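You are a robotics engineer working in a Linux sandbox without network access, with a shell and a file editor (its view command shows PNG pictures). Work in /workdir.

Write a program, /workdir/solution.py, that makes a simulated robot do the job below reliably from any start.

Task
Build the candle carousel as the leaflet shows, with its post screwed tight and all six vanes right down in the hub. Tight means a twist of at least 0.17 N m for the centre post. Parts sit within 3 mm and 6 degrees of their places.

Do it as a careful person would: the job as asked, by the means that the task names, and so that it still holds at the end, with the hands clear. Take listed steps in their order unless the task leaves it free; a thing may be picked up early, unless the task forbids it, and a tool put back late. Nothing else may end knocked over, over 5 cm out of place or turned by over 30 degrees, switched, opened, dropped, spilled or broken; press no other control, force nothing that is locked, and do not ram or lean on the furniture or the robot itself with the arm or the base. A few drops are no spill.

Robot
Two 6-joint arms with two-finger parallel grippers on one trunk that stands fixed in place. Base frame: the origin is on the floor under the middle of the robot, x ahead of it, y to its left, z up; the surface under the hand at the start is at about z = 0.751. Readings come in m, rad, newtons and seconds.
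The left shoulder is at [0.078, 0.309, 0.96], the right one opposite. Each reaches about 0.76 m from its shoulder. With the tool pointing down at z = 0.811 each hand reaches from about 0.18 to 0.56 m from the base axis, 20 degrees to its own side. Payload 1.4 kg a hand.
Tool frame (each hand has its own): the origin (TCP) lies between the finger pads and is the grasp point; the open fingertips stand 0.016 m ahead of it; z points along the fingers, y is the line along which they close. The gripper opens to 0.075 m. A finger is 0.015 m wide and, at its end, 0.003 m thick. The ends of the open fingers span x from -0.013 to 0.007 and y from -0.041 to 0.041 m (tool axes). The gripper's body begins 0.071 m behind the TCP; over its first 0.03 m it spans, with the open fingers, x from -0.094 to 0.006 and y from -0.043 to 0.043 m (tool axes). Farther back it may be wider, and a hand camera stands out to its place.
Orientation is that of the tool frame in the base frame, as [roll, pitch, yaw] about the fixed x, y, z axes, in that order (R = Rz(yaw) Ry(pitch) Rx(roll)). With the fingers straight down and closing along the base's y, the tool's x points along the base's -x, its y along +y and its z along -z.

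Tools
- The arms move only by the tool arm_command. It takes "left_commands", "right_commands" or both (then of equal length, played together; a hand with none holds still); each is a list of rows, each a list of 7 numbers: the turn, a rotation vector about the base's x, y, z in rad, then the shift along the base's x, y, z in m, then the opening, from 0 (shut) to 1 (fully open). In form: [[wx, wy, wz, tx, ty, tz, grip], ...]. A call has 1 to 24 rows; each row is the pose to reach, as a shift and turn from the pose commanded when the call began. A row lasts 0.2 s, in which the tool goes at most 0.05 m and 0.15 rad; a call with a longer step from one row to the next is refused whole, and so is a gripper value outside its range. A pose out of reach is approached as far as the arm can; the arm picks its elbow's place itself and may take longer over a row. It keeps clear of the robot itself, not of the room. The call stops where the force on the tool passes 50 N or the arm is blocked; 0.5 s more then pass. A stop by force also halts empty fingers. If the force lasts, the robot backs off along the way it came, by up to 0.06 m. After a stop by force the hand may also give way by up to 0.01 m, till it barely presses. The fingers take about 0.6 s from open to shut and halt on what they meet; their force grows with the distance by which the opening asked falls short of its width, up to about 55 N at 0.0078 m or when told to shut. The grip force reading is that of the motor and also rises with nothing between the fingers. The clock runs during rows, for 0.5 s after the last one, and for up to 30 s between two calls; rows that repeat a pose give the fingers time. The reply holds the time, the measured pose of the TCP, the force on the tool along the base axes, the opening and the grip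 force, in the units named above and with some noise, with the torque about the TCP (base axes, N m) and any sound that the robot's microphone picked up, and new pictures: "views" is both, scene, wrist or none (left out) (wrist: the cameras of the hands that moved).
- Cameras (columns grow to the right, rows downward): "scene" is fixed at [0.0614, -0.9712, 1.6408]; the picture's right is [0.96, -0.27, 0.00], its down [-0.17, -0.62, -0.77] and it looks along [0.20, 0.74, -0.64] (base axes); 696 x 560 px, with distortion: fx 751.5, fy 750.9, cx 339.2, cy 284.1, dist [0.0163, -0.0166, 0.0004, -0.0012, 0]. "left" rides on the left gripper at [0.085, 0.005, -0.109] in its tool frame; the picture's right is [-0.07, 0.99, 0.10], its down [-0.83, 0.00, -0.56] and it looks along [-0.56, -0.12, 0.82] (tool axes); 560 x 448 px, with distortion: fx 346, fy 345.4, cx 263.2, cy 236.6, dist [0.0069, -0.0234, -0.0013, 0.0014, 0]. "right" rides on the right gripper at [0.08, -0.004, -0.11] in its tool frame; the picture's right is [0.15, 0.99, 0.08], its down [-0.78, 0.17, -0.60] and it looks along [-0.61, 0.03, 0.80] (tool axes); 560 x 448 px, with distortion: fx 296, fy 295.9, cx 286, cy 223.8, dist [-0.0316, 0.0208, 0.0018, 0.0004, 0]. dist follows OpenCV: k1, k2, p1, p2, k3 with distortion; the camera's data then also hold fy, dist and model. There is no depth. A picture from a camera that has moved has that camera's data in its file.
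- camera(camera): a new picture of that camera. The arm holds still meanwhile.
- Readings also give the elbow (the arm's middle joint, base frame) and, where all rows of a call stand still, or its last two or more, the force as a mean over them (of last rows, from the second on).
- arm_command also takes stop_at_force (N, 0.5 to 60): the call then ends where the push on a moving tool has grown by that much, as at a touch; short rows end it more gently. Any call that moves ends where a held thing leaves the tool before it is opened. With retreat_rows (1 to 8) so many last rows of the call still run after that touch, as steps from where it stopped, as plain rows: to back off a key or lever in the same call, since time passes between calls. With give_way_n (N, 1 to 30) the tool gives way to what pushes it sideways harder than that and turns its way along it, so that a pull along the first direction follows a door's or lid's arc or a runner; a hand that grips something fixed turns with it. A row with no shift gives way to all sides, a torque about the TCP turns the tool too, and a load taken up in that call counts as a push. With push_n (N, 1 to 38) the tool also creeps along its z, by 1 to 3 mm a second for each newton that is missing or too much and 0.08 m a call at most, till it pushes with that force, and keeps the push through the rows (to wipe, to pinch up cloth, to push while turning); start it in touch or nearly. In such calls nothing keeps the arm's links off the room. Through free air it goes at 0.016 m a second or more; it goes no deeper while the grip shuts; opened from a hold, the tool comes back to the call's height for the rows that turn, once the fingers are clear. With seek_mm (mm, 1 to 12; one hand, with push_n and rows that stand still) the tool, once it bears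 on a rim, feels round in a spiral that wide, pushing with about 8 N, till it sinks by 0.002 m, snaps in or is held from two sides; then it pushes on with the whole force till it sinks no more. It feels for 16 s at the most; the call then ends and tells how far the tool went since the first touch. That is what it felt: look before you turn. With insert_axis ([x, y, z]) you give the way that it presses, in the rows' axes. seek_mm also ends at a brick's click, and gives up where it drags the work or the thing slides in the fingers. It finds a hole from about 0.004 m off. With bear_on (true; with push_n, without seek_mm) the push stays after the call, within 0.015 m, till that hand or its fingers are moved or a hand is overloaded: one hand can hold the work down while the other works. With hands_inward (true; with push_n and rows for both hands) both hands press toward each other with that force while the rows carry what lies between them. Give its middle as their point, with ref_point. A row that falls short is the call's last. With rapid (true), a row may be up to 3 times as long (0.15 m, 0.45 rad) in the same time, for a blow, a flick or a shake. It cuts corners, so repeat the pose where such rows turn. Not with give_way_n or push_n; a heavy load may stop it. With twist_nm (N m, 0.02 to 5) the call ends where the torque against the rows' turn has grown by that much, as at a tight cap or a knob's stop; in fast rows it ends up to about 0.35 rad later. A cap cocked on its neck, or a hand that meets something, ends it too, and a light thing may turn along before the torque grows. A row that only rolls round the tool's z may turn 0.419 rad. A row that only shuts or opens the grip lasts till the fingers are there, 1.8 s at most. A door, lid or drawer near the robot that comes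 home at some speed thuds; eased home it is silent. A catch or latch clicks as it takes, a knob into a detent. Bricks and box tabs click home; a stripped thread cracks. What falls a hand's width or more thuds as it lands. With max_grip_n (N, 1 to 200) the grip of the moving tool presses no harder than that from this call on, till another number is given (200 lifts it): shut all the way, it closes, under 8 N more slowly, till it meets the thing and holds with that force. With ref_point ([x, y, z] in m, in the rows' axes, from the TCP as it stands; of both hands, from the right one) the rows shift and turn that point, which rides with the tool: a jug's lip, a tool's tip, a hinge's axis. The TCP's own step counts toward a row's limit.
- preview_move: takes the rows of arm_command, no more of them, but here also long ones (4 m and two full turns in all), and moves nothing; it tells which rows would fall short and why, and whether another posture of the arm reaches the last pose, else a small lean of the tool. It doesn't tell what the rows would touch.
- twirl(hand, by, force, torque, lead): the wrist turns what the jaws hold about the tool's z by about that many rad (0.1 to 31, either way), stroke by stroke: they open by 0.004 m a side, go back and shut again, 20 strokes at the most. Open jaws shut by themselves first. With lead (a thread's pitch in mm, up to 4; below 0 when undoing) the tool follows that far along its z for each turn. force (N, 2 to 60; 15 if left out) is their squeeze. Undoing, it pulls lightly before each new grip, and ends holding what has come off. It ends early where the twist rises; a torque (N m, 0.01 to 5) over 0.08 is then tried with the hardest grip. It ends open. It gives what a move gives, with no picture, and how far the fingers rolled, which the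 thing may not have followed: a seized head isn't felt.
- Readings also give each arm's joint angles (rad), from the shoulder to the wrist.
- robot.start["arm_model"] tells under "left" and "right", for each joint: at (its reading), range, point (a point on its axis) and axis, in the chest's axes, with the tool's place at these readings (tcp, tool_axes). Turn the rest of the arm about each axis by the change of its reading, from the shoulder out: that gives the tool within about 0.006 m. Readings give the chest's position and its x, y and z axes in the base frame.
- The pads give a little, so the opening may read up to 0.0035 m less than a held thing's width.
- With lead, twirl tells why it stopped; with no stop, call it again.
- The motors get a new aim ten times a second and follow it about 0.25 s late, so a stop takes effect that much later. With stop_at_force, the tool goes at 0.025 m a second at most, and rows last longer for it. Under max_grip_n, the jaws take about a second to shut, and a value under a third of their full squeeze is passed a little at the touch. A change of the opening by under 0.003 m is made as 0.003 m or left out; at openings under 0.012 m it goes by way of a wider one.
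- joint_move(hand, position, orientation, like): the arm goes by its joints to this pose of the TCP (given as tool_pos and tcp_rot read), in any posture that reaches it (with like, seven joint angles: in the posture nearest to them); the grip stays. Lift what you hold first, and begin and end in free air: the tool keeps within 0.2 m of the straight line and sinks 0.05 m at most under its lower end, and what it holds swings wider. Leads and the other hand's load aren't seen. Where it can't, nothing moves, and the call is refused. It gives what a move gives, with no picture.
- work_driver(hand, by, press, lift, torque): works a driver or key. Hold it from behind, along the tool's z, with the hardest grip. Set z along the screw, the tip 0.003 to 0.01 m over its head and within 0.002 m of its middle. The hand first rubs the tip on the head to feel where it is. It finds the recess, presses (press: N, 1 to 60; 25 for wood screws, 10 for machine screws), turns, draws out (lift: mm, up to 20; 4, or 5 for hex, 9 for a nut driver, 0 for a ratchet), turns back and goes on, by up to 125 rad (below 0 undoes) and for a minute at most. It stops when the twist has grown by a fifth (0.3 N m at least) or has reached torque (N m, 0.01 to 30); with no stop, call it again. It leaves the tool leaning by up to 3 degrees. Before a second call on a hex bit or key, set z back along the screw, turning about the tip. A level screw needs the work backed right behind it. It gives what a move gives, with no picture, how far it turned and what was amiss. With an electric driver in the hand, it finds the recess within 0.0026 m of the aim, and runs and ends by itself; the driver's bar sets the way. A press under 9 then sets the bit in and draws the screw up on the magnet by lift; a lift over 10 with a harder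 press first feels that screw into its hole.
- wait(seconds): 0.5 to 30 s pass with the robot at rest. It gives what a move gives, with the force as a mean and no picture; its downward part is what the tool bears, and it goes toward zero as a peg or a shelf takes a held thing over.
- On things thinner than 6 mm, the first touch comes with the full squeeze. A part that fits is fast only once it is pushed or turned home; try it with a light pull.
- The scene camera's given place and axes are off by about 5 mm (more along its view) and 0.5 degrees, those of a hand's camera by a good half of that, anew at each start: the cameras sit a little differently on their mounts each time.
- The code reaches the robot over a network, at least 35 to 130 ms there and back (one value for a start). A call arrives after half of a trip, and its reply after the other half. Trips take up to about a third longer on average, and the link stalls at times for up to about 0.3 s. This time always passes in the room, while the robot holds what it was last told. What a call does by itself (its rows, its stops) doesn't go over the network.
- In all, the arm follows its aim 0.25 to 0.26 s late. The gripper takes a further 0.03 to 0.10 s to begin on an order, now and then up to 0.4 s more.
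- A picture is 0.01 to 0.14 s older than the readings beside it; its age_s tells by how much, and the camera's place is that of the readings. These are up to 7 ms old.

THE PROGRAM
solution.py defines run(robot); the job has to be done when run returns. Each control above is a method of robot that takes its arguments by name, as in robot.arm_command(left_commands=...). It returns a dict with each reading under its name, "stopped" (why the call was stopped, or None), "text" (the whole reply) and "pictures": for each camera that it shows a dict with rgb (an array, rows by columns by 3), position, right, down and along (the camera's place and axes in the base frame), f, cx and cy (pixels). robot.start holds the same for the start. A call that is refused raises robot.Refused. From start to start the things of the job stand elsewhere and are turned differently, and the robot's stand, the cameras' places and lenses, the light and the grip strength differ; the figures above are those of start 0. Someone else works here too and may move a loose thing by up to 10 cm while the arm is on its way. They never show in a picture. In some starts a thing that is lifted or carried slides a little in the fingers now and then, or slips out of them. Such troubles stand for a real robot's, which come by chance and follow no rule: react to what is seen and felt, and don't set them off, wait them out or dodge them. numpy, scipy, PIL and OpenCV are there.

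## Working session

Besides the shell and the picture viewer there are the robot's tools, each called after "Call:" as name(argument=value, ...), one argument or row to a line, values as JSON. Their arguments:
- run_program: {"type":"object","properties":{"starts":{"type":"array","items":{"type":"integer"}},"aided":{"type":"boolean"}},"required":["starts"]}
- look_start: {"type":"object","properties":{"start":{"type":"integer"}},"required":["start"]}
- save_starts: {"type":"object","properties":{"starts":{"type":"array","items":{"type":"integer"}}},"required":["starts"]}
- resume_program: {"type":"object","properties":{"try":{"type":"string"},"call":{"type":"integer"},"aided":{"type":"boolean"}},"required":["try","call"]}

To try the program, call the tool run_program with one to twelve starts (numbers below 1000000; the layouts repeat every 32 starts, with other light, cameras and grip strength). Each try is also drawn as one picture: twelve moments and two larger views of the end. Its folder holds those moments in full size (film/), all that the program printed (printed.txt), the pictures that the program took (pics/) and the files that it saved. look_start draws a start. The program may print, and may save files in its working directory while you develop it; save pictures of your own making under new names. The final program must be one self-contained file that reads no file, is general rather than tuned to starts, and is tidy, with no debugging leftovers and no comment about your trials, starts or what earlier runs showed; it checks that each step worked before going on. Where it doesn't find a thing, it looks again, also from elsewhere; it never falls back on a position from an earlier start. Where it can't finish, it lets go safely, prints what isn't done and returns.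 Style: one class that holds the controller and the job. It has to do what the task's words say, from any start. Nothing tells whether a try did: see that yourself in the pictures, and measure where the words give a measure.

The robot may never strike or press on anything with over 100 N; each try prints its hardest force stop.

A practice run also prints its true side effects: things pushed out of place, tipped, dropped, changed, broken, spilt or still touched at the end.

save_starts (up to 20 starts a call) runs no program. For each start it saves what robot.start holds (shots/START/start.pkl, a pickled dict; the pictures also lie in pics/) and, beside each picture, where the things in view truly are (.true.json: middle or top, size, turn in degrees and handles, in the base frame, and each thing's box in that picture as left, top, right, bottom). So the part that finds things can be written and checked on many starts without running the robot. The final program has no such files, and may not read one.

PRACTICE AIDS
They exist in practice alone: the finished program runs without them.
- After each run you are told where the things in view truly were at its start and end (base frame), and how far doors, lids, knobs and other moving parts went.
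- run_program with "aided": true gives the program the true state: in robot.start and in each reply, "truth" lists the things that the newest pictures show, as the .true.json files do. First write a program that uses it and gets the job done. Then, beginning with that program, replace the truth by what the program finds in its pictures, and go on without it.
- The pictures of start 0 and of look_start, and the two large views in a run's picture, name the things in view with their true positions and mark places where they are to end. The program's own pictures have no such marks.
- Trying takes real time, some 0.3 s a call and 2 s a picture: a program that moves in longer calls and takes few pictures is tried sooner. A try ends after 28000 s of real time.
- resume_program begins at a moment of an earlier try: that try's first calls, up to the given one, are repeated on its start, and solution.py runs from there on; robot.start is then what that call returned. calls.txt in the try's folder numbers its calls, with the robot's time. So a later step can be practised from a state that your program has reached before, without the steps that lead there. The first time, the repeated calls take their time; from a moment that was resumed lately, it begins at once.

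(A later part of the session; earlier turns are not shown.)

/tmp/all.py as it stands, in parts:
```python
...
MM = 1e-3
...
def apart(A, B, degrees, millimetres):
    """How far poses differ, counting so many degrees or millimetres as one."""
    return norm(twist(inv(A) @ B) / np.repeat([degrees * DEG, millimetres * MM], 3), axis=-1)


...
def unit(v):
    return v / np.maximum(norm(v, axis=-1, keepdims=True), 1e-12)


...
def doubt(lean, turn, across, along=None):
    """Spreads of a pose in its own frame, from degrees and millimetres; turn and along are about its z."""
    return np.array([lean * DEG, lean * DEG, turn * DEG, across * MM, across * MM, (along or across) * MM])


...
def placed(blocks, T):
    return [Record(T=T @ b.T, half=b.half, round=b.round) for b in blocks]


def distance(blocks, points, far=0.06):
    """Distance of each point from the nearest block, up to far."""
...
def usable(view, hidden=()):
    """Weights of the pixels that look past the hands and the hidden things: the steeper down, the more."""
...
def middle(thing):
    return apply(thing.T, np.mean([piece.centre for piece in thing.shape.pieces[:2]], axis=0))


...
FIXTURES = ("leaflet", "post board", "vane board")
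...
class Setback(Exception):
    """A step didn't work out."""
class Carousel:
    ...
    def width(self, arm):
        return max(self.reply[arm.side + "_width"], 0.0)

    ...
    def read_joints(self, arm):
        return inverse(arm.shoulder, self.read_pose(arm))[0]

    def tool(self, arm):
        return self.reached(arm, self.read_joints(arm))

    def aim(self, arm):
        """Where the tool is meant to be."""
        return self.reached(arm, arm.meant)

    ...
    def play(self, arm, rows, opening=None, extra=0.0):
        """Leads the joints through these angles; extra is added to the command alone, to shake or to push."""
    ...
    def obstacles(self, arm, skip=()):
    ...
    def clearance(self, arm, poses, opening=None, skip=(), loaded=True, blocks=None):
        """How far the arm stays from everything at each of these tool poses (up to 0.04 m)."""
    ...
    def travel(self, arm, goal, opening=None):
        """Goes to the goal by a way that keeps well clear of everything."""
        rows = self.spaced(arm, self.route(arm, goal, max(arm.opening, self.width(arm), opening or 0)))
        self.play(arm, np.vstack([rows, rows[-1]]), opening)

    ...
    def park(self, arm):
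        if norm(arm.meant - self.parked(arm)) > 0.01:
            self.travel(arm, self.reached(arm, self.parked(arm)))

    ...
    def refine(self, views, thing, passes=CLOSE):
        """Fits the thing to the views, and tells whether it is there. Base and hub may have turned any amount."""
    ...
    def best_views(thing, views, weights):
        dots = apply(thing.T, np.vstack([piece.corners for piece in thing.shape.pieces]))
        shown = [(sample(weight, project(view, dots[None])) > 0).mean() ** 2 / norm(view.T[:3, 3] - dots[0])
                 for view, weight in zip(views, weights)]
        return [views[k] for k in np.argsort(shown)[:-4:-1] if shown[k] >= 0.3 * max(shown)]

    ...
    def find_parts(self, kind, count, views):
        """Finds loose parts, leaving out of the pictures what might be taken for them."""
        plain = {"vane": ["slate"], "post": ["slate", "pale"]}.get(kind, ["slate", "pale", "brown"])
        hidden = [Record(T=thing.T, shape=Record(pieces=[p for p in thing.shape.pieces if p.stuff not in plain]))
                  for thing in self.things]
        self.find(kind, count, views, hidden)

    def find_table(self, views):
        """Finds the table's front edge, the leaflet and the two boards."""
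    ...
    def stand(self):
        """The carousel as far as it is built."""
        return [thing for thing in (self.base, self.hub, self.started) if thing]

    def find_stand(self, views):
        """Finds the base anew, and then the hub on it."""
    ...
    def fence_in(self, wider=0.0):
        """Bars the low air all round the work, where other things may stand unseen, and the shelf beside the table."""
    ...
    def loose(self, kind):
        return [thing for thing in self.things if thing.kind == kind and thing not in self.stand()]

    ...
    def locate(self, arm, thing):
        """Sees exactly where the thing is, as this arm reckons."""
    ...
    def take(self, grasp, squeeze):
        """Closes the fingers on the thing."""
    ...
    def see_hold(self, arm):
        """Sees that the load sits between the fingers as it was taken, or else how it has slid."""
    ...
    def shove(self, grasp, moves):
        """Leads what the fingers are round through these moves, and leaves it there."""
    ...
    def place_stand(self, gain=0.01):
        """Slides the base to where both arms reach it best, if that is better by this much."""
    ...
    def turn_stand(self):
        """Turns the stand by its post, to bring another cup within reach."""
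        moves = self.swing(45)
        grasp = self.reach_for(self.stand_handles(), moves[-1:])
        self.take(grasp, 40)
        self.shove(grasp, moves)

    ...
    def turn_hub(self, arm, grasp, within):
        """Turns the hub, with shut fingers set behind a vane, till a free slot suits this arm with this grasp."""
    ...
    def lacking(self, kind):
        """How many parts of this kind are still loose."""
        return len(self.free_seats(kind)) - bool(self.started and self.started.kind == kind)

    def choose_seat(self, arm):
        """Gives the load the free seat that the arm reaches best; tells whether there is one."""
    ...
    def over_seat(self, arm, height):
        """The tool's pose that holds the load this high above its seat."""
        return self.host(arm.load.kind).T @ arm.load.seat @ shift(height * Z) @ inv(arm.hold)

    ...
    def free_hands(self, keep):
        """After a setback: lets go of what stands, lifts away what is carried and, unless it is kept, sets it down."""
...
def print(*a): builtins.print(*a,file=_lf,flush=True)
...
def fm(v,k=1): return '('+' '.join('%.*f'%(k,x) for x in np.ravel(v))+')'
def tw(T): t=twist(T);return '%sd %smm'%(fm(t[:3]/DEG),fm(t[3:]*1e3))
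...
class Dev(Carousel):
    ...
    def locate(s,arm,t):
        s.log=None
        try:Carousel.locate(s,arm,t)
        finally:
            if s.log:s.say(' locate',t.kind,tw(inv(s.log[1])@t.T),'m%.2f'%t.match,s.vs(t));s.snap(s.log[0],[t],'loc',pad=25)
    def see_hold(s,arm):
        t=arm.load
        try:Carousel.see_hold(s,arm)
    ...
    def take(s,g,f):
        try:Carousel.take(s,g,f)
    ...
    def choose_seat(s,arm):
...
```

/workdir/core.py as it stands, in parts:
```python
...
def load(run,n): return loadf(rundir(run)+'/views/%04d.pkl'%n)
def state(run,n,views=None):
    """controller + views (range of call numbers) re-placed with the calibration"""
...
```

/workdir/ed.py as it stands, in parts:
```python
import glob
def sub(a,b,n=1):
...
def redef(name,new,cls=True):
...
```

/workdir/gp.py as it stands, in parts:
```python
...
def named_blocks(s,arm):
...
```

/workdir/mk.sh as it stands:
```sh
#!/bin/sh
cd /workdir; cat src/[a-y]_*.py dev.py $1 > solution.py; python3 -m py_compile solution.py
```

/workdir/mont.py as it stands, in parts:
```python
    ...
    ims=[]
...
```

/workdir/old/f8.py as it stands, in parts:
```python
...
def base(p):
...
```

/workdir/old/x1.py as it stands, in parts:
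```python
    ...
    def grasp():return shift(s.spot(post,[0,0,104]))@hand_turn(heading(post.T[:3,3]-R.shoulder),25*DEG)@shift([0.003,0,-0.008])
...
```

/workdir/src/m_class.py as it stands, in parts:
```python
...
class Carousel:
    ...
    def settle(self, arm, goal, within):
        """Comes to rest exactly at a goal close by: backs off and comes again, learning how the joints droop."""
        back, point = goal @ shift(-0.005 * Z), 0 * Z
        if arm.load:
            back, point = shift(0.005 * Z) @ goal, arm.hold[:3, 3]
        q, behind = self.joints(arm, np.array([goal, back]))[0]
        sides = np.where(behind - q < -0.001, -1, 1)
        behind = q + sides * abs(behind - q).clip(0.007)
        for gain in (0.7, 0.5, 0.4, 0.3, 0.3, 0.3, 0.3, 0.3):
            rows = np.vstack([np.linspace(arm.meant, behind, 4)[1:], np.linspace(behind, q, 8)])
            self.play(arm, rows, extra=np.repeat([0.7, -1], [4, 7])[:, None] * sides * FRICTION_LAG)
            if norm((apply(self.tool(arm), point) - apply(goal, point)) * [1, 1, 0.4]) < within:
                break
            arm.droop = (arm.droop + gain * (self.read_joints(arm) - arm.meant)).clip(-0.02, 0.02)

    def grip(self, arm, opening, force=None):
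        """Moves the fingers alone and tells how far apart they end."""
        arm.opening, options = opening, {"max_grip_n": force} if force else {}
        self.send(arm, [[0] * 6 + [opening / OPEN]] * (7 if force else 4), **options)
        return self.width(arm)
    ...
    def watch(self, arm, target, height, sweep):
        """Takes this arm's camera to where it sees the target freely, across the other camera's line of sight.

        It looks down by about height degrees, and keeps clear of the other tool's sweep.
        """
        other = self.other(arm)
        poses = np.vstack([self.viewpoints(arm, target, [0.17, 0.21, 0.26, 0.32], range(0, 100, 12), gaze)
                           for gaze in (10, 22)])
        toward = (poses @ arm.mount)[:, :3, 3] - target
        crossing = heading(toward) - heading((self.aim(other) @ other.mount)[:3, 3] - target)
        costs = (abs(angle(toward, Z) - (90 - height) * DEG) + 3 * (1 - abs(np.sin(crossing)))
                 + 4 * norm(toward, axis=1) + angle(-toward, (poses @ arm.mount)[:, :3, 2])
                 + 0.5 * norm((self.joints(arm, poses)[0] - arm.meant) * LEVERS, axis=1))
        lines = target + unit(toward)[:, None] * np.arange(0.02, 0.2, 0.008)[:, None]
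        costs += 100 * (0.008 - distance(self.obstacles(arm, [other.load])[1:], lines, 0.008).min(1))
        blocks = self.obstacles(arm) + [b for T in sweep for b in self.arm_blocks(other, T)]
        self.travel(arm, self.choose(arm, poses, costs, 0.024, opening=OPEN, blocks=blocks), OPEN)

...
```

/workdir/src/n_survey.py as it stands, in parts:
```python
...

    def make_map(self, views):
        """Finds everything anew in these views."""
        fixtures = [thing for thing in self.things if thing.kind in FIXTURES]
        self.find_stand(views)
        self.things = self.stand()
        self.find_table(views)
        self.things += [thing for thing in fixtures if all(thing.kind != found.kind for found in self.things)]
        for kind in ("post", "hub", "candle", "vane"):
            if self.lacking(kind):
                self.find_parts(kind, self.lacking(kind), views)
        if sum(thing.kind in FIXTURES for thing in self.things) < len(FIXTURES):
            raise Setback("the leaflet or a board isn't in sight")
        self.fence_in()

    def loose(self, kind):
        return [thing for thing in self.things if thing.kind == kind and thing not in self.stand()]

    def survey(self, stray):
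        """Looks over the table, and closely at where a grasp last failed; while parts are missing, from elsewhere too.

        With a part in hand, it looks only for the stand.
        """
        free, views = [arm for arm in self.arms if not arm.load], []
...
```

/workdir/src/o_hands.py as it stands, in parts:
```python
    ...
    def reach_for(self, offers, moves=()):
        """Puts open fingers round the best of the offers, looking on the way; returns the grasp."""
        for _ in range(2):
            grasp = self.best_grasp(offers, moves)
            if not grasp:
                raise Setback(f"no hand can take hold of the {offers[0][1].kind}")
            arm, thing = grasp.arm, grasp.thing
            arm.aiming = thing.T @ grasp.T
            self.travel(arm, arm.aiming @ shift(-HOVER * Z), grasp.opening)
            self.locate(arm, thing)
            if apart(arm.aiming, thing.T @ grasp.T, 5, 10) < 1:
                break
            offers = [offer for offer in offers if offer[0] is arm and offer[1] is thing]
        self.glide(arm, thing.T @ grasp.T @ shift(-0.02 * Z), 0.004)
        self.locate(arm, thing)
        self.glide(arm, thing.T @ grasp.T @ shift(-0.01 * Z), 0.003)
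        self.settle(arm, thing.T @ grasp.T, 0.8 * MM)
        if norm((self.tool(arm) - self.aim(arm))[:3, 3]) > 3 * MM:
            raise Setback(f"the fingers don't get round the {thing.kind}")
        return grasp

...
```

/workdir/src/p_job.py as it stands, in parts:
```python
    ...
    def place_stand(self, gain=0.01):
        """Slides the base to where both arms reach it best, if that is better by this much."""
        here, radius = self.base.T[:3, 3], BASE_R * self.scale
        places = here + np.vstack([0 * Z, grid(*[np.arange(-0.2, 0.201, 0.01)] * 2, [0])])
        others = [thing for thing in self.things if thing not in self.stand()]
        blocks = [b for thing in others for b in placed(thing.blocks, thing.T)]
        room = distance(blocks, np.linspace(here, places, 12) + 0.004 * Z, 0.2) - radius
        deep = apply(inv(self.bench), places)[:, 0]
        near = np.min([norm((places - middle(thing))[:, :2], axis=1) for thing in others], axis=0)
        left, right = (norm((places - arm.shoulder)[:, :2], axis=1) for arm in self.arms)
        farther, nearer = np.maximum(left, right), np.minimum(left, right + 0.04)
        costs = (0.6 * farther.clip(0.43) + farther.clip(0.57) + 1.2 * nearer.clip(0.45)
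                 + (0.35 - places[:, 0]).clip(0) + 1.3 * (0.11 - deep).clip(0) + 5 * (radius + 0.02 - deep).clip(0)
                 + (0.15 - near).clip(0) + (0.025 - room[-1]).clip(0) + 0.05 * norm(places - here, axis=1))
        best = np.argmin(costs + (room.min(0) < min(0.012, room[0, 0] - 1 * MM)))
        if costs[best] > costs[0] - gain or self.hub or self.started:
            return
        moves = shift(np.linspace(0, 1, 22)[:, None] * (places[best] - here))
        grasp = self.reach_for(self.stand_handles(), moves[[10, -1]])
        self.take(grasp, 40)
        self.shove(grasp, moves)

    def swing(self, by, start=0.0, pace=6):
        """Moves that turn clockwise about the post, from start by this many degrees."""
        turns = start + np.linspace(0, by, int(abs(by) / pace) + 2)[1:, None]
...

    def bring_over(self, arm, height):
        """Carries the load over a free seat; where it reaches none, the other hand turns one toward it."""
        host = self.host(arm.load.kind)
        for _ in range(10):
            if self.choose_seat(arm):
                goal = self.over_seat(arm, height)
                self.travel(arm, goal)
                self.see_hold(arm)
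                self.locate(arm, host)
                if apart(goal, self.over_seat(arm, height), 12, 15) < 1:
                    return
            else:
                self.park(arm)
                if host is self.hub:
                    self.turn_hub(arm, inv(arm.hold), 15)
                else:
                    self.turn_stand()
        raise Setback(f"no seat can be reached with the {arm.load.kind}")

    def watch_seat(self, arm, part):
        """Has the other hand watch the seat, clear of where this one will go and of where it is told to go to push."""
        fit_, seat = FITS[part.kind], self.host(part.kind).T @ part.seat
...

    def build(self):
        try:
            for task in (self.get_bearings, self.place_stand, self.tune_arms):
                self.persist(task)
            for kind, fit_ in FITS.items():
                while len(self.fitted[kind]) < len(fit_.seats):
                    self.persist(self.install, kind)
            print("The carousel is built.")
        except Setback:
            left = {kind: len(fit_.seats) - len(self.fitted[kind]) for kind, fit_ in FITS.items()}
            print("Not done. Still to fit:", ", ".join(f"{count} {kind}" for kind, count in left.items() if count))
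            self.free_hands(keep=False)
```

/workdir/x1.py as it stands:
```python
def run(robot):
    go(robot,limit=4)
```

View /workdir/v/a.png

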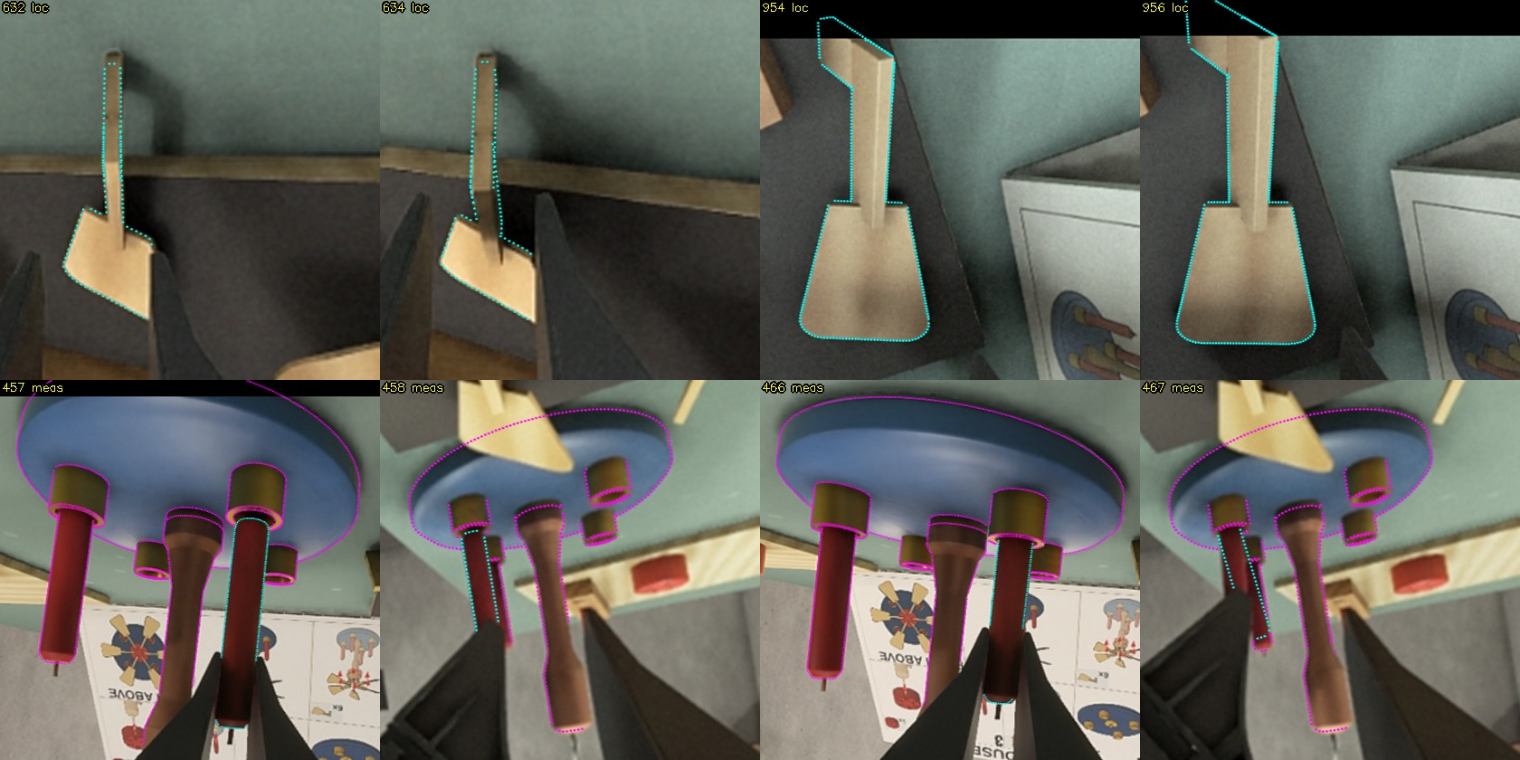

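```bash
cd /workdir && export OMP_NUM_THREADS=1 && sed -n '643,648p' runs/035_start1/calls.txt | cut -c1-220; ./lr 035_start1 648 730 'meas'; python3 - <<'E'
from core import *
import gp
s,V,TR=state('035_start4',965);a=s.left if s.left.aiming is not None else s.right
T=s.tool(a);A=s.aim(a);print(a.side,tw(inv(A)@T),fm((T-A)[:3,3]*1e3),s.reply[a.side+'_ft_force'],s.reply[a.side+'_ft_torque'],fm(a.meant,2),fm(s.read_joints(a)-a.meant,3),fm(a.droop,3),s.width(a))
p=min(s.loose('vane'),key=lambda p:norm(middle(p)-A[:3,3]));print(tw(inv(p.T)@A),A.round(2))
B=gp.named_blocks(s,a);r=[s.clearance(a,A[None],blocks=[b])[0] for n,b in B];print([(B[k][0],round(r[k]*1e3,1)) for k in np.argsort(r)[:5]])
E
./lr 035_start4 966 1140 'meas'
```

```text
643 1171.1 s arm_command
644 1173.8 s arm_command
645 1176.7 s arm_command
646 1179.0 s arm_command
647 1180.6 s arm_command
648 1183.8 s arm_command
#698 map 11 missing {} edge 0.32 base (0.458 -0.005 0.758) 0.88
 vane (0.51 0.15 0.78) 0.90 err(-5 3 -1) tilt 31/31 dyaw 0
#700 locate vane (0.0 -0.7 0.1)d (3.5 1.1 -2.3)mm m0.92 err(-7 1 -3) tilt 2/2 dyaw -0
#702 locate vane (0.8 -0.1 -0.1)d (-0.5 0.0 0.7)mm m0.91 err(-7 1 -2) tilt 1/2 dyaw -0
#705 grasp left vane cost 3.5 r0 w4 lean 30 slack 0.52 lag(-0.1 0.7 0.3) F(-0 0 1) w22.4
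#709 held (0.2 0.0 0.2)d (-0.0 0.3 -0.0)mm m0.92 lag(0.8 -0.0 -1.8) F(0 -0 -0) w3.1
#709 seat 2 cost 2.0
#711 held (-0.3 0.1 -0.2)d (-0.1 -0.0 -0.2)mm m0.99 lag(3.2 0.3 0.6) F(-1 2 -1) w3.1
#712 locate hub (0.9 -0.1 -0.1)d (-0.0 0.2 0.5)mm m0.86 err(-3 3 -2) tilt 0/0
left (-0.7 0.6 -0.0)d (2.2 1.6 -4.2)mm (2.1 1.7 4.2) [1.1, 1.0, 7.6] [0.0, 0.25, 0.01] (0.02 1.05 1.12 0.99 -0.02 1.82) (0.001 -0.013 0.009 -0.011 0.007 0.000) (0.002 -0.020 -0.005 0.003 0.019 0.002) 0.0638
(5.6 159.8 42.8)d (77.7 -4.6 7.9)mm [[ 0.29  0.96  0.01  0.56]
 [ 0.96 -0.29 -0.01  0.34]
 [-0.    0.01 -1.    0.76]
 [ 0.    0.    0.    1.  ]]
[('vane board3.0', 6.6), ('table', 11.6), ('vane7.3', 13.5), ('vane7.2', 23.0), ('leaflet1.0', 26.1)]
#1007 map 8 missing {} edge 0.25 base (0.384 0.099 0.739) 0.90
 vane (0.32 0.49 0.76) 1.00 err(8 -2 -1) tilt 32/31 dyaw -1
 vane (0.47 0.34 0.76) 0.97 err(4 -5 -2) tilt 38/37 dyaw -1
 vane (0.57 0.38 0.76) 0.91 err(7 -9 -2) tilt 34/33 dyaw -1
#1009 locate vane (0.4 -0.9 -0.1)d (1.9 0.7 -1.5)mm m0.97 err(4 -7 -4) tilt 37/37 dyaw -1
#1011 locate vane (0.2 0.3 0.4)d (-0.6 -0.7 0.3)mm m1.00 err(3 -6 -4) tilt 37/37 dyaw -1
Setback: the fingers don't get round the vane.
#1020 at install > fetch > pick > reach_for > reach_for
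#1064 map 8 missing {} edge 0.25 base (0.382 0.097 0.739) 0.78
 vane (0.32 0.49 0.76) 1.00 err(7 0 -2) tilt 32/31 dyaw -1
 vane (0.57 0.38 0.76) 0.98 err(7 -5 -3) tilt 35/33 dyaw -1
 vane (0.47 0.34 0.76) 0.95 err(5 -7 -3) tilt 38/37 dyaw -1
#1066 locate vane (0.3 0.2 0.2)d (-0.8 -0.9 -1.7)mm m0.99 err(4 -6 -4) tilt 38/37 dyaw -1
#1068 locate vane (0.3 -0.1 -0.0)d (0.1 0.1 -0.1)mm m0.99 err(4 -6 -4) tilt 38/37 dyaw -1
Setback: the fingers don't get round the vane.
#1077 at install > fetch > pick > reach_for > reach_for
#1119 map 8 missing {} edge 0.25 base (0.382 0.098 0.738) 0.91
 vane (0.47 0.34 0.76) 0.95 err(5 -7 -3) tilt 38/37 dyaw -1
 vane (0.57 0.38 0.76) 0.98 err(6 -7 -3) tilt 35/33 dyaw -1
 vane (0.32 0.49 0.76) 0.98 err(7 -2 -3) tilt 32/31 dyaw -2
#1121 locate vane (-0.3 0.6 0.7)d (-0.8 -0.5 -1.3)mm m1.00 err(4 -5 -4) tilt 38/37 dyaw -1
#1123 locate vane (0.9 0.2 0.0)d (0.4 0.1 0.2)mm m1.00 err(5 -6 -4) tilt 37/37 dyaw -1
#1127 grasp left vane cost 12.4 r2 w12 lean 45 slack 0.67 lag(-0.6 0.1 -0.8) F(-1 -1 1) w30.0
#1131 held (-0.5 -0.7 -0.4)d (-1.2 1.4 1.0)mm m0.98 lag(-2.1 1.0 -2.7) F(-0 -0 -0) w11.4
#1134 held (0.0 -0.2 0.1)d (-0.1 0.2 -0.3)mm m0.96 lag(-0.9 -0.2 -2.6) F(0 -1 1) w11.4
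#1136 locate vane (0.5 0.1 -0.9)d (-0.0 -0.8 2.2)mm m0.82 err(-2 -3 1) tilt 10/11 dyaw -2
#1138 locate vane (0.3 -0.0 -0.1)d (0.8 0.7 -0.4)mm m0.85 err(-1 -4 1) tilt 10/11 dyaw -2
```

```bash
cd /workdir && export OMP_NUM_THREADS=1 && cat > /tmp/e.py <<'E'
import sys;sys.path.insert(0,'/workdir')
from ed import *
sub('''        behind = q + sides * abs(behind - q).clip(0.007)
''','''        behind, droop = q + sides * abs(behind - q).clip(0.007), arm.droop
''')
sub('''                break
            arm.droop = (arm.droop + gain * (self.read_joints(arm) - arm.meant)).clip(-0.02, 0.02)
''','''                return
            arm.droop = (arm.droop + gain * (self.read_joints(arm) - arm.meant)).clip(-0.02, 0.02)
        if abs(arm.droop).max() > 0.018:  # that is no droop: the hand bears on something
            arm.droop = droop
            self.play(arm, np.array([q] * 3))
''')
sub("if norm((self.tool(arm) - self.aim(arm))[:3, 3]) > 3 * MM:","if norm((inv(self.aim(arm)) @ self.tool(arm))[:3, 3] / [5, 5, 6]) > MM:")
sub('''        blocks = self.obstacles(arm) + [b for T in sweep''','''        behind = target + 0.04 * Z - unit(toward * [1, 1, 0])[:, None] * np.arange(0.03, 0.12, 0.008)[:, None]
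        costs += 100 * (0.025 - distance(placed(self.base.blocks, self.base.T), behind, 0.025).min(1))
        blocks = self.obstacles(arm) + [b for T in sweep''')
sub("It looks down by about height degrees, and keeps clear of the other tool's sweep.","It looks down by about height degrees, with no candle behind the target, clear of the other tool's sweep.")
redef('bring_over','''
    def bring_over(self, arm, height):
        """Carries the load over a free seat; where it reaches none, the other hand turns one toward it."""
        host = self.host(arm.load.kind)
        for _ in range(10):
            if self.choose_seat(arm):
                goal = self.over_seat(arm, height)
                self.travel(arm, goal)
                self.see_hold(arm)
                self.locate(arm, host)
                if apart(goal, self.over_seat(arm, height), 12, 15) < 1:
                    return
            else:
                self.park(arm)
                if host is self.hub:
                    self.turn_hub(arm, inv(arm.hold), 15)
                elif not self.place_stand():
                    self.turn_stand()
        arm.grasp.relays = 1
        raise Setback(f"no seat can be reached with the {arm.load.kind}")
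''')
sub('''"""Slides the base to where both arms reach it best, if that is better by this much."""''','''"""Slides the base to where the arms reach it best, if that is better by this much; tells whether it did."""''')
sub('''or self.hub or self.started:
            return
''','''or self.hub or self.started:
            return False
''')
sub('''        self.take(grasp, 40)
        self.shove(grasp, moves)

    def swing''','''        self.take(grasp, 40)
        self.shove(grasp, moves)
        return True

    def swing''')
redef('make_map','''
    def make_map(self, views):
        """Finds everything anew in these views. A started part counts as fallen out if it is found elsewhere."""
        fixtures, started = [thing for thing in self.things if thing.kind in FIXTURES], self.started
        self.find_stand(views)
        if started:
            kept, started.doubt = started.T, doubt(4, 4, 4)
            if not self.refine(self.best_views(started, views, [usable(view) for view in views]), started):
                started.T, self.started = kept, None
        self.things = self.stand()
        self.find_table(views)
        self.things += [thing for thing in fixtures if all(thing.kind != found.kind for found in self.things)]
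        for kind in ("post", "hub", "candle", "vane"):
            if self.lacking(kind):
                self.find_parts(kind, self.lacking(kind), views)
        if started is not self.started and len(self.loose(started.kind)) < self.lacking(started.kind):
            self.started = started
            self.things.append(started)
        if sum(thing.kind in FIXTURES for thing in self.things) < len(FIXTURES):
            raise Setback("the leaflet or a board isn't in sight")
        self.fence_in()
''')
sub('''            self.free_hands(keep=False)
''','''            self.give_up()
''')
sub('''    def build(self):''','''    def give_up(self):
        """Frees the hands as far as that can be done safely."""
        for _ in range(3):
            try:
                return self.free_hands(keep=False)
            except (Setback, self.robot.Refused) as why:
                print(f"The hands aren't clear yet: {why}.")

    def build(self):''')
E
python3 /tmp/e.py; ./mk.sh x1.py; du -sh runs; df -h . | tail -1
```

```text
7.8G	runs
/dev/vda        252G  9.4G   72G  12% /
```

Call:
run_program(
  starts=[9,10,11,12,13,14,15],
  aided=true,
)

```text
start 9: the program ran to its end; ended at 1880 s after 1000 calls; force stops 0; side effects: none; picture: runs/036_start9/film.png
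truly, at the start (base frame, m): carousel base middle [0.473, -0.088, 0.77], turned -169.0 degrees; thin red candle middle [0.335, -0.285, 0.808], turned 100.0 degrees; thin red candle middle [0.331, -0.335, 0.808], turned -135.0 degrees; thin red candle middle [0.327, -0.385, 0.808], turned -44.0 degrees; thin red candle middle [0.324, -0.436, 0.808], turned -173.0 degrees; vane hub middle [0.465, -0.276, 0.777], turned 167.0 degrees; wooden vane middle [0.351, 0.299, 0.765], turned 0.0 degrees; wooden vane middle [0.5, 0.284, 0.785], turned -101.0 degrees; wooden vane middle [0.584, 0.267, 0.785], turned -101.0 degrees; wooden vane middle [0.391, 0.174, 0.785], turned -101.0 degrees; wooden vane middle [0.446, 0.102, 0.765], turned -97.0 degrees; wooden vane middle [0.566, 0.122, 0.771], turned -168.0 degrees; centre post middle [0.487, -0.421, 0.843], turned 28.0 degrees; carousel post board middle [0.415, -0.367, 0.767], turned -94.0 degrees; vane board middle [0.487, 0.219, 0.769], turned -101.0 degrees; carousel leaflet middle [0.709, -0.112, 0.885], turned -96.0 degrees
truly, at the end (base frame, m): carousel base middle [0.367, -0.032, 0.77], turned 158.0 degrees; thin red candle middle [0.319, -0.052, 0.812], turned -21.0 degrees; thin red candle middle [0.347, 0.016, 0.811], turned -2.0 degrees; thin red candle middle [0.415, -0.01, 0.812], turned 20.0 degrees; vane hub middle [0.368, -0.032, 0.927], turned -131.0 degrees; wooden vane middle [0.387, -0.088, 0.937], turned -71.0 degrees; wooden vane middle [0.348, 0.023, 0.944], turned 110.0 degrees; wooden vane middle [0.33, -0.076, 0.94], turned -131.0 degrees; wooden vane middle [0.425, -0.043, 0.938], turned -11.0 degrees; wooden vane middle [0.407, 0.012, 0.941], turned 49.0 degrees; wooden vane middle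 [0.31, -0.021, 0.942], turned 169.0 degrees; centre post middle [0.367, -0.032, 0.854], turned 152.0 degrees; carousel post board middle [0.414, -0.367, 0.767], turned -94.0 degrees; vane board middle [0.487, 0.219, 0.769], turned -101.0 degrees; black bag middle [0.221, 0.77, 0.951], its own corners [[0.07, 0.589, 0.951], [0.332, 0.562, 0.953], [0.373, 0.959, 0.951], [0.111, 0.987, 0.951]], 100% lying open

start 10: the program ran to its end; ended at 2486 s after 1270 calls; force stops 0; side effects: none; picture: runs/036_start10/film.png
truly, at the start (base frame, m): carousel base middle [0.496, -0.016, 0.765], turned 140.0 degrees; thin red candle middle [0.348, -0.228, 0.805], turned -100.0 degrees; thin red candle middle [0.349, -0.28, 0.805], turned -132.0 degrees; thin red candle middle [0.349, -0.331, 0.805], turned 7.0 degrees; thin red candle middle [0.35, -0.383, 0.805], turned -160.0 degrees; vane hub middle [0.472, -0.236, 0.773], turned 35.0 degrees; wooden vane middle [0.415, 0.306, 0.781], turned -91.0 degrees; wooden vane middle [0.503, 0.304, 0.781], turned -91.0 degrees; wooden vane middle [0.591, 0.303, 0.781], turned -91.0 degrees; wooden vane middle [0.413, 0.174, 0.781], turned -91.0 degrees; wooden vane middle [0.511, 0.142, 0.766], turned -60.0 degrees; wooden vane middle [0.589, 0.171, 0.781], turned -91.0 degrees; centre post middle [0.513, -0.365, 0.841], turned 88.0 degrees; carousel post board middle [0.437, -0.304, 0.763], turned -89.0 degrees; black bag middle [0.253, 0.804, 0.946], its own corners [[0.102, 0.623, 0.946], [0.364, 0.596, 0.949], [0.405, 0.994, 0.946], [0.143, 1.021, 0.946]], 100% lying open; vane board middle [0.502, 0.236, 0.765], turned -91.0 degrees
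truly, at the end (base frame, m): carousel base middle [0.399, -0.001, 0.765], turned 126.0 degrees; thin red candle middle [0.407, 0.052, 0.808], turned -116.0 degrees; thin red candle middle [0.452, -0.01, 0.808], turned 44.0 degrees; thin red candle middle [0.391, -0.055, 0.808], turned 137.0 degrees; thin red candle middle [0.346, 0.006, 0.809], turned -46.0 degrees; vane hub middle [0.399, -0.001, 0.927], turned -159.0 degrees; wooden vane middle [0.391, -0.06, 0.942], turned -99.0 degrees; wooden vane middle [0.446, -0.039, 0.938], turned -39.0 degrees; wooden vane middle [0.456, 0.02, 0.936], turned 21.0 degrees; wooden vane middle [0.409, 0.058, 0.938], turned 81.0 degrees; wooden vane middle [0.353, 0.037, 0.942], turned 141.0 degrees; wooden vane middle [0.563, 0.064, 0.764], turned 71.0 degrees; centre post middle [0.399, -0.001, 0.852], turned 149.0 degrees; vane board middle [0.501, 0.236, 0.765], turned -91.0 degrees; carousel post board middle [0.436, -0.304, 0.763], turned -89.0 degrees; carousel leaflet middle [0.744, -0.107, 0.881], turned -96.0 degrees

start 11: the program ran to its end; ended at 2124 s after 1153 calls; force stops 0; side effects: the hand isn't clear of carousel vane; picture: runs/036_start11/film.png
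truly, at the start (base frame, m): carousel base middle [0.455, 0.1, 0.759], turned 171.0 degrees; thin red candle middle [0.35, -0.14, 0.795], turned 47.0 degrees; thin red candle middle [0.352, -0.187, 0.795], turned 178.0 degrees; thin red candle middle [0.354, -0.233, 0.795], turned 16.0 degrees; thin red candle middle [0.356, -0.28, 0.795], turned 42.0 degrees; vane hub middle [0.438, -0.107, 0.766], turned -55.0 degrees; wooden vane middle [0.416, 0.497, 0.774], turned -105.0 degrees; wooden vane middle [0.492, 0.477, 0.774], turned -105.0 degrees; wooden vane middle [0.569, 0.456, 0.774], turned -105.0 degrees; wooden vane middle [0.385, 0.382, 0.774], turned -105.0 degrees; wooden vane middle [0.462, 0.361, 0.774], turned -105.0 degrees; wooden vane middle [0.538, 0.341, 0.774], turned -105.0 degrees; centre post middle [0.516, -0.235, 0.827], turned 139.0 degrees; carousel post board middle [0.432, -0.207, 0.757], turned -88.0 degrees; vane board middle [0.476, 0.417, 0.759], turned -105.0 degrees; carousel leaflet middle [0.717, 0.069, 0.876], turned -93.0 degrees
truly, at the end (base frame, m): carousel base middle [0.357, 0.028, 0.759], turned 108.0 degrees; thin red candle middle [0.379, 0.072, 0.798], turned 11.0 degrees; thin red candle middle [0.335, -0.015, 0.798], turned -59.0 degrees; thin red candle middle [0.4, 0.006, 0.798], turned -180.0 degrees; thin red candle middle [0.312, 0.049, 0.798], turned 147.0 degrees; vane hub middle [0.357, 0.028, 0.905], turned 162.0 degrees; wooden vane middle [0.347, 0.082, 0.916], turned 101.0 degrees; wooden vane middle [0.306, 0.046, 0.919], turned 161.0 degrees; wooden vane middle [0.317, -0.007, 0.92], turned -139.0 degrees; wooden vane middle [0.369, -0.024, 0.919], turned -78.0 degrees; wooden vane middle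 [0.409, 0.012, 0.916], turned -18.0 degrees; wooden vane middle [0.397, 0.065, 0.916], turned 42.0 degrees; centre post middle [0.357, 0.028, 0.838], turned 22.0 degrees; carousel post board middle [0.432, -0.206, 0.757], turned -88.0 degrees; carousel leaflet middle [0.717, 0.069, 0.876], turned -93.0 degrees; mould half middle [0.557, -0.455, 0.791], turned 59.0 degrees

start 12: the program ran to its end; ended at 2004 s after 1080 calls; force stops 0; side effects: none; picture: runs/036_start12/film.png
truly, at the start (base frame, m): carousel base middle [0.404, -0.058, 0.762], turned 82.0 degrees; thin red candle middle [0.303, -0.274, 0.8], turned -41.0 degrees; thin red candle middle [0.306, -0.324, 0.8], turned -139.0 degrees; thin red candle middle [0.309, -0.373, 0.8], turned -18.0 degrees; thin red candle middle [0.312, -0.422, 0.8], turned -126.0 degrees; vane hub middle [0.413, -0.308, 0.769], turned 169.0 degrees; wooden vane middle [0.38, 0.334, 0.777], turned -101.0 degrees; wooden vane middle [0.462, 0.318, 0.777], turned -101.0 degrees; wooden vane middle [0.545, 0.303, 0.777], turned -101.0 degrees; wooden vane middle [0.356, 0.21, 0.777], turned -101.0 degrees; wooden vane middle [0.439, 0.194, 0.777], turned -101.0 degrees; wooden vane middle [0.521, 0.179, 0.777], turned -101.0 degrees; centre post middle [0.447, -0.369, 0.834], turned -74.0 degrees; carousel post board middle [0.391, -0.343, 0.76], turned -87.0 degrees; vane board middle [0.45, 0.254, 0.761], turned -101.0 degrees; carousel leaflet middle [0.682, -0.165, 0.878], turned -95.0 degrees
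truly, at the end (base frame, m): carousel base middle [0.37, -0.013, 0.762], turned 63.0 degrees; thin red candle middle [0.355, 0.036, 0.803], turned -40.0 degrees; thin red candle middle [0.322, -0.029, 0.803], turned -22.0 degrees; thin red candle middle [0.419, 0.003, 0.803], turned 171.0 degrees; thin red candle middle [0.386, -0.062, 0.803], turned 45.0 degrees; vane hub middle [0.37, -0.013, 0.916], turned 112.0 degrees; wooden vane middle [0.313, -0.005, 0.928], turned 171.0 degrees; wooden vane middle [0.418, 0.059, 0.756], turned 146.0 degrees; wooden vane middle [0.545, 0.303, 0.777], turned -101.0 degrees; wooden vane middle [0.335, -0.059, 0.927], turned -128.0 degrees; wooden vane middle [0.392, -0.067, 0.928], turned -68.0 degrees; wooden vane middle [0.427, -0.022, 0.929], turned -8.0 degrees; centre post middle [0.37, -0.013, 0.845], turned 110.0 degrees; vane board middle [0.45, 0.254, 0.761], turned -101.0 degrees; carousel post board middle [0.391, -0.343, 0.76], turned -87.0 degrees; wick pin middle [0.716, 0.131, 0.802], turned 164.0 degrees

start 13: the program ran to its end; ended at 1920 s after 1053 calls; force stops 0; side effects: none; picture: runs/036_start13/film.png
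truly, at the start (base frame, m): carousel base middle [0.409, 0.075, 0.776], turned 2.0 degrees; thin red candle middle [0.389, -0.119, 0.812], turned 16.0 degrees; thin red candle middle [0.385, -0.166, 0.812], turned 20.0 degrees; thin red candle middle [0.38, -0.213, 0.812], turned -112.0 degrees; thin red candle middle [0.375, -0.26, 0.812], turned -51.0 degrees; vane hub middle [0.523, -0.139, 0.783], turned 178.0 degrees; wooden vane middle [0.379, 0.459, 0.79], turned -96.0 degrees; wooden vane middle [0.459, 0.451, 0.79], turned -96.0 degrees; wooden vane middle [0.603, 0.442, 0.776], turned -42.0 degrees; wooden vane middle [0.31, 0.303, 0.771], turned -7.0 degrees; wooden vane middle [0.436, 0.264, 0.771], turned 72.0 degrees; wooden vane middle [0.527, 0.322, 0.79], turned -96.0 degrees; centre post middle [0.52, -0.255, 0.845], turned 83.0 degrees; vane board middle [0.453, 0.388, 0.775], turned -96.0 degrees; carousel post board middle [0.462, -0.198, 0.774], turned -96.0 degrees; mould half middle [0.649, -0.431, 0.806], turned -30.0 degrees
truly, at the end (base frame, m): carousel base middle [0.374, 0.054, 0.776], turned -39.0 degrees; thin red candle middle [0.38, 0.006, 0.815], turned 102.0 degrees; thin red candle middle [0.326, 0.049, 0.815], turned 97.0 degrees; thin red candle middle [0.369, 0.103, 0.815], turned -97.0 degrees; thin red candle middle [0.423, 0.06, 0.815], turned 116.0 degrees; vane hub middle [0.375, 0.054, 0.924], turned -145.0 degrees; wooden vane middle [0.37, 0.109, 0.937], turned 94.0 degrees; wooden vane middle [0.325, 0.078, 0.936], turned 154.0 degrees; wooden vane middle [0.33, 0.023, 0.936], turned -145.0 degrees; wooden vane middle [0.42, 0.085, 0.936], turned 34.0 degrees; wooden vane middle [0.424, 0.031, 0.936],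 turned -25.0 degrees; wooden vane middle [0.379, -0.001, 0.936], turned -86.0 degrees; centre post middle [0.374, 0.054, 0.856], turned 128.0 degrees; vane board middle [0.453, 0.389, 0.775], turned -96.0 degrees; carousel post board middle [0.462, -0.198, 0.774], turned -96.0 degrees; mould half middle [0.649, -0.431, 0.806], turned -30.0 degrees

start 14: the program ran to its end; ended at 1778 s after 940 calls; force stops 0; side effects: carousel vane is still touched; picture: runs/036_start14/film.png
truly, at the start (base frame, m): carousel base middle [0.437, -0.125, 0.769], turned -14.0 degrees; thin red candle middle [0.324, -0.263, 0.806], turned -80.0 degrees; thin red candle middle [0.321, -0.311, 0.806], turned 80.0 degrees; thin red candle middle [0.318, -0.359, 0.806], turned 50.0 degrees; thin red candle middle [0.315, -0.407, 0.806], turned -18.0 degrees; vane hub middle [0.437, -0.261, 0.776], turned -73.0 degrees; wooden vane middle [0.351, 0.305, 0.784], turned -88.0 degrees; wooden vane middle [0.433, 0.307, 0.784], turned -88.0 degrees; wooden vane middle [0.514, 0.309, 0.784], turned -88.0 degrees; wooden vane middle [0.285, 0.147, 0.764], turned -46.0 degrees; wooden vane middle [0.429, 0.145, 0.77], turned -35.0 degrees; wooden vane middle [0.518, 0.186, 0.784], turned -88.0 degrees; centre post middle [0.467, -0.401, 0.839], turned 119.0 degrees; carousel post board middle [0.402, -0.34, 0.766], turned -94.0 degrees; vane board middle [0.434, 0.243, 0.768], turned -88.0 degrees
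truly, at the end (base frame, m): carousel base middle [0.346, -0.001, 0.769], turned -70.0 degrees; thin red candle middle [0.325, -0.047, 0.809], turned 52.0 degrees; thin red candle middle [0.392, -0.022, 0.809], turned -97.0 degrees; thin red candle middle [0.3, 0.02, 0.809], turned 162.0 degrees; thin red candle middle [0.368, 0.044, 0.809], turned 25.0 degrees; vane hub middle [0.347, -0.001, 0.919], turned -13.0 degrees; wooden vane middle [0.351, 0.305, 0.784], turned -88.0 degrees; wooden vane middle [0.433, 0.307, 0.784], turned -88.0 degrees; wooden vane middle [0.514, 0.309, 0.784], turned -88.0 degrees; wooden vane middle [0.405, -0.015, 0.927], turned -13.0 degrees; wooden vane middle [0.429, 0.145, 0.77], turned -35.0 degrees; wooden vane middle [0.518, 0.186, 0.784], turned -88.0 degrees; centre post middle [0.346, -0.001, 0.85], turned 134.0 degrees; carousel post board middle [0.402, -0.34, 0.766], turned -94.0 degrees; carousel leaflet middle [0.685, -0.037, 0.885], turned -94.0 degrees; vane board middle [0.434, 0.243, 0.768], turned -88.0 degrees

start 15: the program ran to its end; ended at 2577 s after 1336 calls; force stops 0; side effects: none; picture: runs/036_start15/film.png
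truly, at the start (base frame, m): carousel base middle [0.496, -0.044, 0.77], turned -50.0 degrees; thin red candle middle [0.446, -0.279, 0.807], turned -84.0 degrees; thin red candle middle [0.447, -0.327, 0.807], turned -68.0 degrees; thin red candle middle [0.448, -0.376, 0.807], turned -51.0 degrees; thin red candle middle [0.45, -0.425, 0.807], turned -71.0 degrees; vane hub middle [0.572, -0.251, 0.777], turned -3.0 degrees; wooden vane middle [0.417, 0.291, 0.765], turned -62.0 degrees; wooden vane middle [0.547, 0.289, 0.785], turned -92.0 degrees; wooden vane middle [0.63, 0.286, 0.785], turned -92.0 degrees; wooden vane middle [0.46, 0.167, 0.785], turned -92.0 degrees; wooden vane middle [0.543, 0.164, 0.785], turned -92.0 degrees; wooden vane middle [0.626, 0.162, 0.785], turned -92.0 degrees; centre post middle [0.614, -0.379, 0.841], turned -19.0 degrees; black bag middle [0.258, 0.772, 0.952], its own corners [[0.117, 0.584, 0.952], [0.38, 0.571, 0.954], [0.399, 0.97, 0.951], [0.136, 0.983, 0.951]], 100% lying open; vane board middle [0.545, 0.224, 0.769], turned -92.0 degrees; carousel post board middle [0.531, -0.35, 0.767], turned -89.0 degrees
truly, at the end (base frame, m): carousel base middle [0.449, -0.006, 0.77], turned -134.0 degrees; thin red candle middle [0.398, -0.007, 0.81], turned -30.0 degrees; thin red candle middle [0.5, -0.006, 0.81], turned 76.0 degrees; thin red candle middle [0.449, 0.044, 0.81], turned -107.0 degrees; thin red candle middle [0.449, -0.057, 0.811], turned -28.0 degrees; vane hub middle [0.449, -0.006, 0.922], turned 168.0 degrees; wooden vane middle [0.505, -0.018, 0.932], turned -12.0 degrees; wooden vane middle [0.468, -0.06, 0.934], turned -71.0 degrees; wooden vane middle [0.412, -0.048, 0.938], turned -131.0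 degrees; wooden vane middle [0.431, 0.047, 0.936], turned 109.0 degrees; wooden vane middle [0.487, 0.037, 0.932], turned 48.0 degrees; wooden vane middle [0.394, 0.006, 0.938], turned 168.0 degrees; centre post middle [0.449, -0.006, 0.852], turned 107.0 degrees; carousel post board middle [0.53, -0.35, 0.767], turned -89.0 degrees; vane board middle [0.544, 0.224, 0.769], turned -92.0 degrees; black bag middle [0.258, 0.772, 0.952], its own corners [[0.117, 0.584, 0.952], [0.38, 0.571, 0.954], [0.399, 0.97, 0.951], [0.136, 0.983, 0.951]], 100% lying open
```

```bash
cd /workdir && ./sm
```

```text
036_start9 #1000 t1880 END real 2031 cpu 167 post 1 candle 4 hub 1 vane 6 relay 4
036_start10 #1270 t2486 END real 2601 cpu 270 post 1 candle 4 hub 1 vane 4 relay 4
   #1011 vane: the vane or its seat isn't where it should be. [push_home measure measure]
   #1053 vane: the vane isn't where it was seen. [reach_for locate locate]
   #1215 vane: stopped in row 10 (left hand): the held thing left the tool; the commanded pose i [travel play send]
   #1270 vane: no hand can take hold of the vane. [pick reach_for reach_for]
036_start11 #1153 t2123 END real 2213 cpu 155 post 1 candle 4 hub 1 vane 5 relay 0
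   #870 vane: the vane or its seat isn't where it should be. [push_home measure measure]
   #926 vane: the vane or its seat isn't where it should be. [push_home measure measure]
   #1005 vane: the vane or its seat isn't where it should be. [install measure measure]
   #1153 vane: the vane or its seat isn't where it should be. [install measure measure]
036_start12 #1080 t2004 END real 2099 cpu 137 post 1 candle 4 hub 1 vane 4 relay 0
   #622 hub: stopped in row 5 (right hand): the held thing left the tool; the commanded pose i [travel play send]
   #643 hub: the hub isn't in the fingers as it was taken. [bring_over see_hold see_hold]
   #842 vane: the vane or its seat isn't where it should be. [push_home measure measure]
   #1080 vane: stopped in row 17 (left hand): the held thing left the tool; the commanded pose i [travel play send]
036_start13 #1053 t1920 END real 2105 cpu 160 post 1 candle 4 hub 1 vane 6 relay 3
   #685 vane: the vane doesn't sit right down. [install]
036_start14 #940 t1778 END real 1778 cpu 139 post 1 candle 4 hub 1 vane 0 relay 0
   #101 tune_arms: no room for the left arm. [survey tour choose]
   #183 tune_arms: the left arm fell short. [travel play send]
   #874 vane: stopped in row 20 (left hand): the arm was blocked (hand on something outside); t [follow play send]
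   #940 vane: the vane or its seat isn't where it should be. [push_home measure measure]
036_start15 #1336 t2577 END real 2716 cpu 265 post 1 candle 4 hub 1 vane 6 relay 8
   #749 vane: the vane or its seat isn't where it should be. [line_up measure measure]
   #1100 vane: the vane isn't where it was seen. [reach_for locate locate]
   #1230 vane: the vane or its seat isn't where it should be. [start_part measure measure]
```

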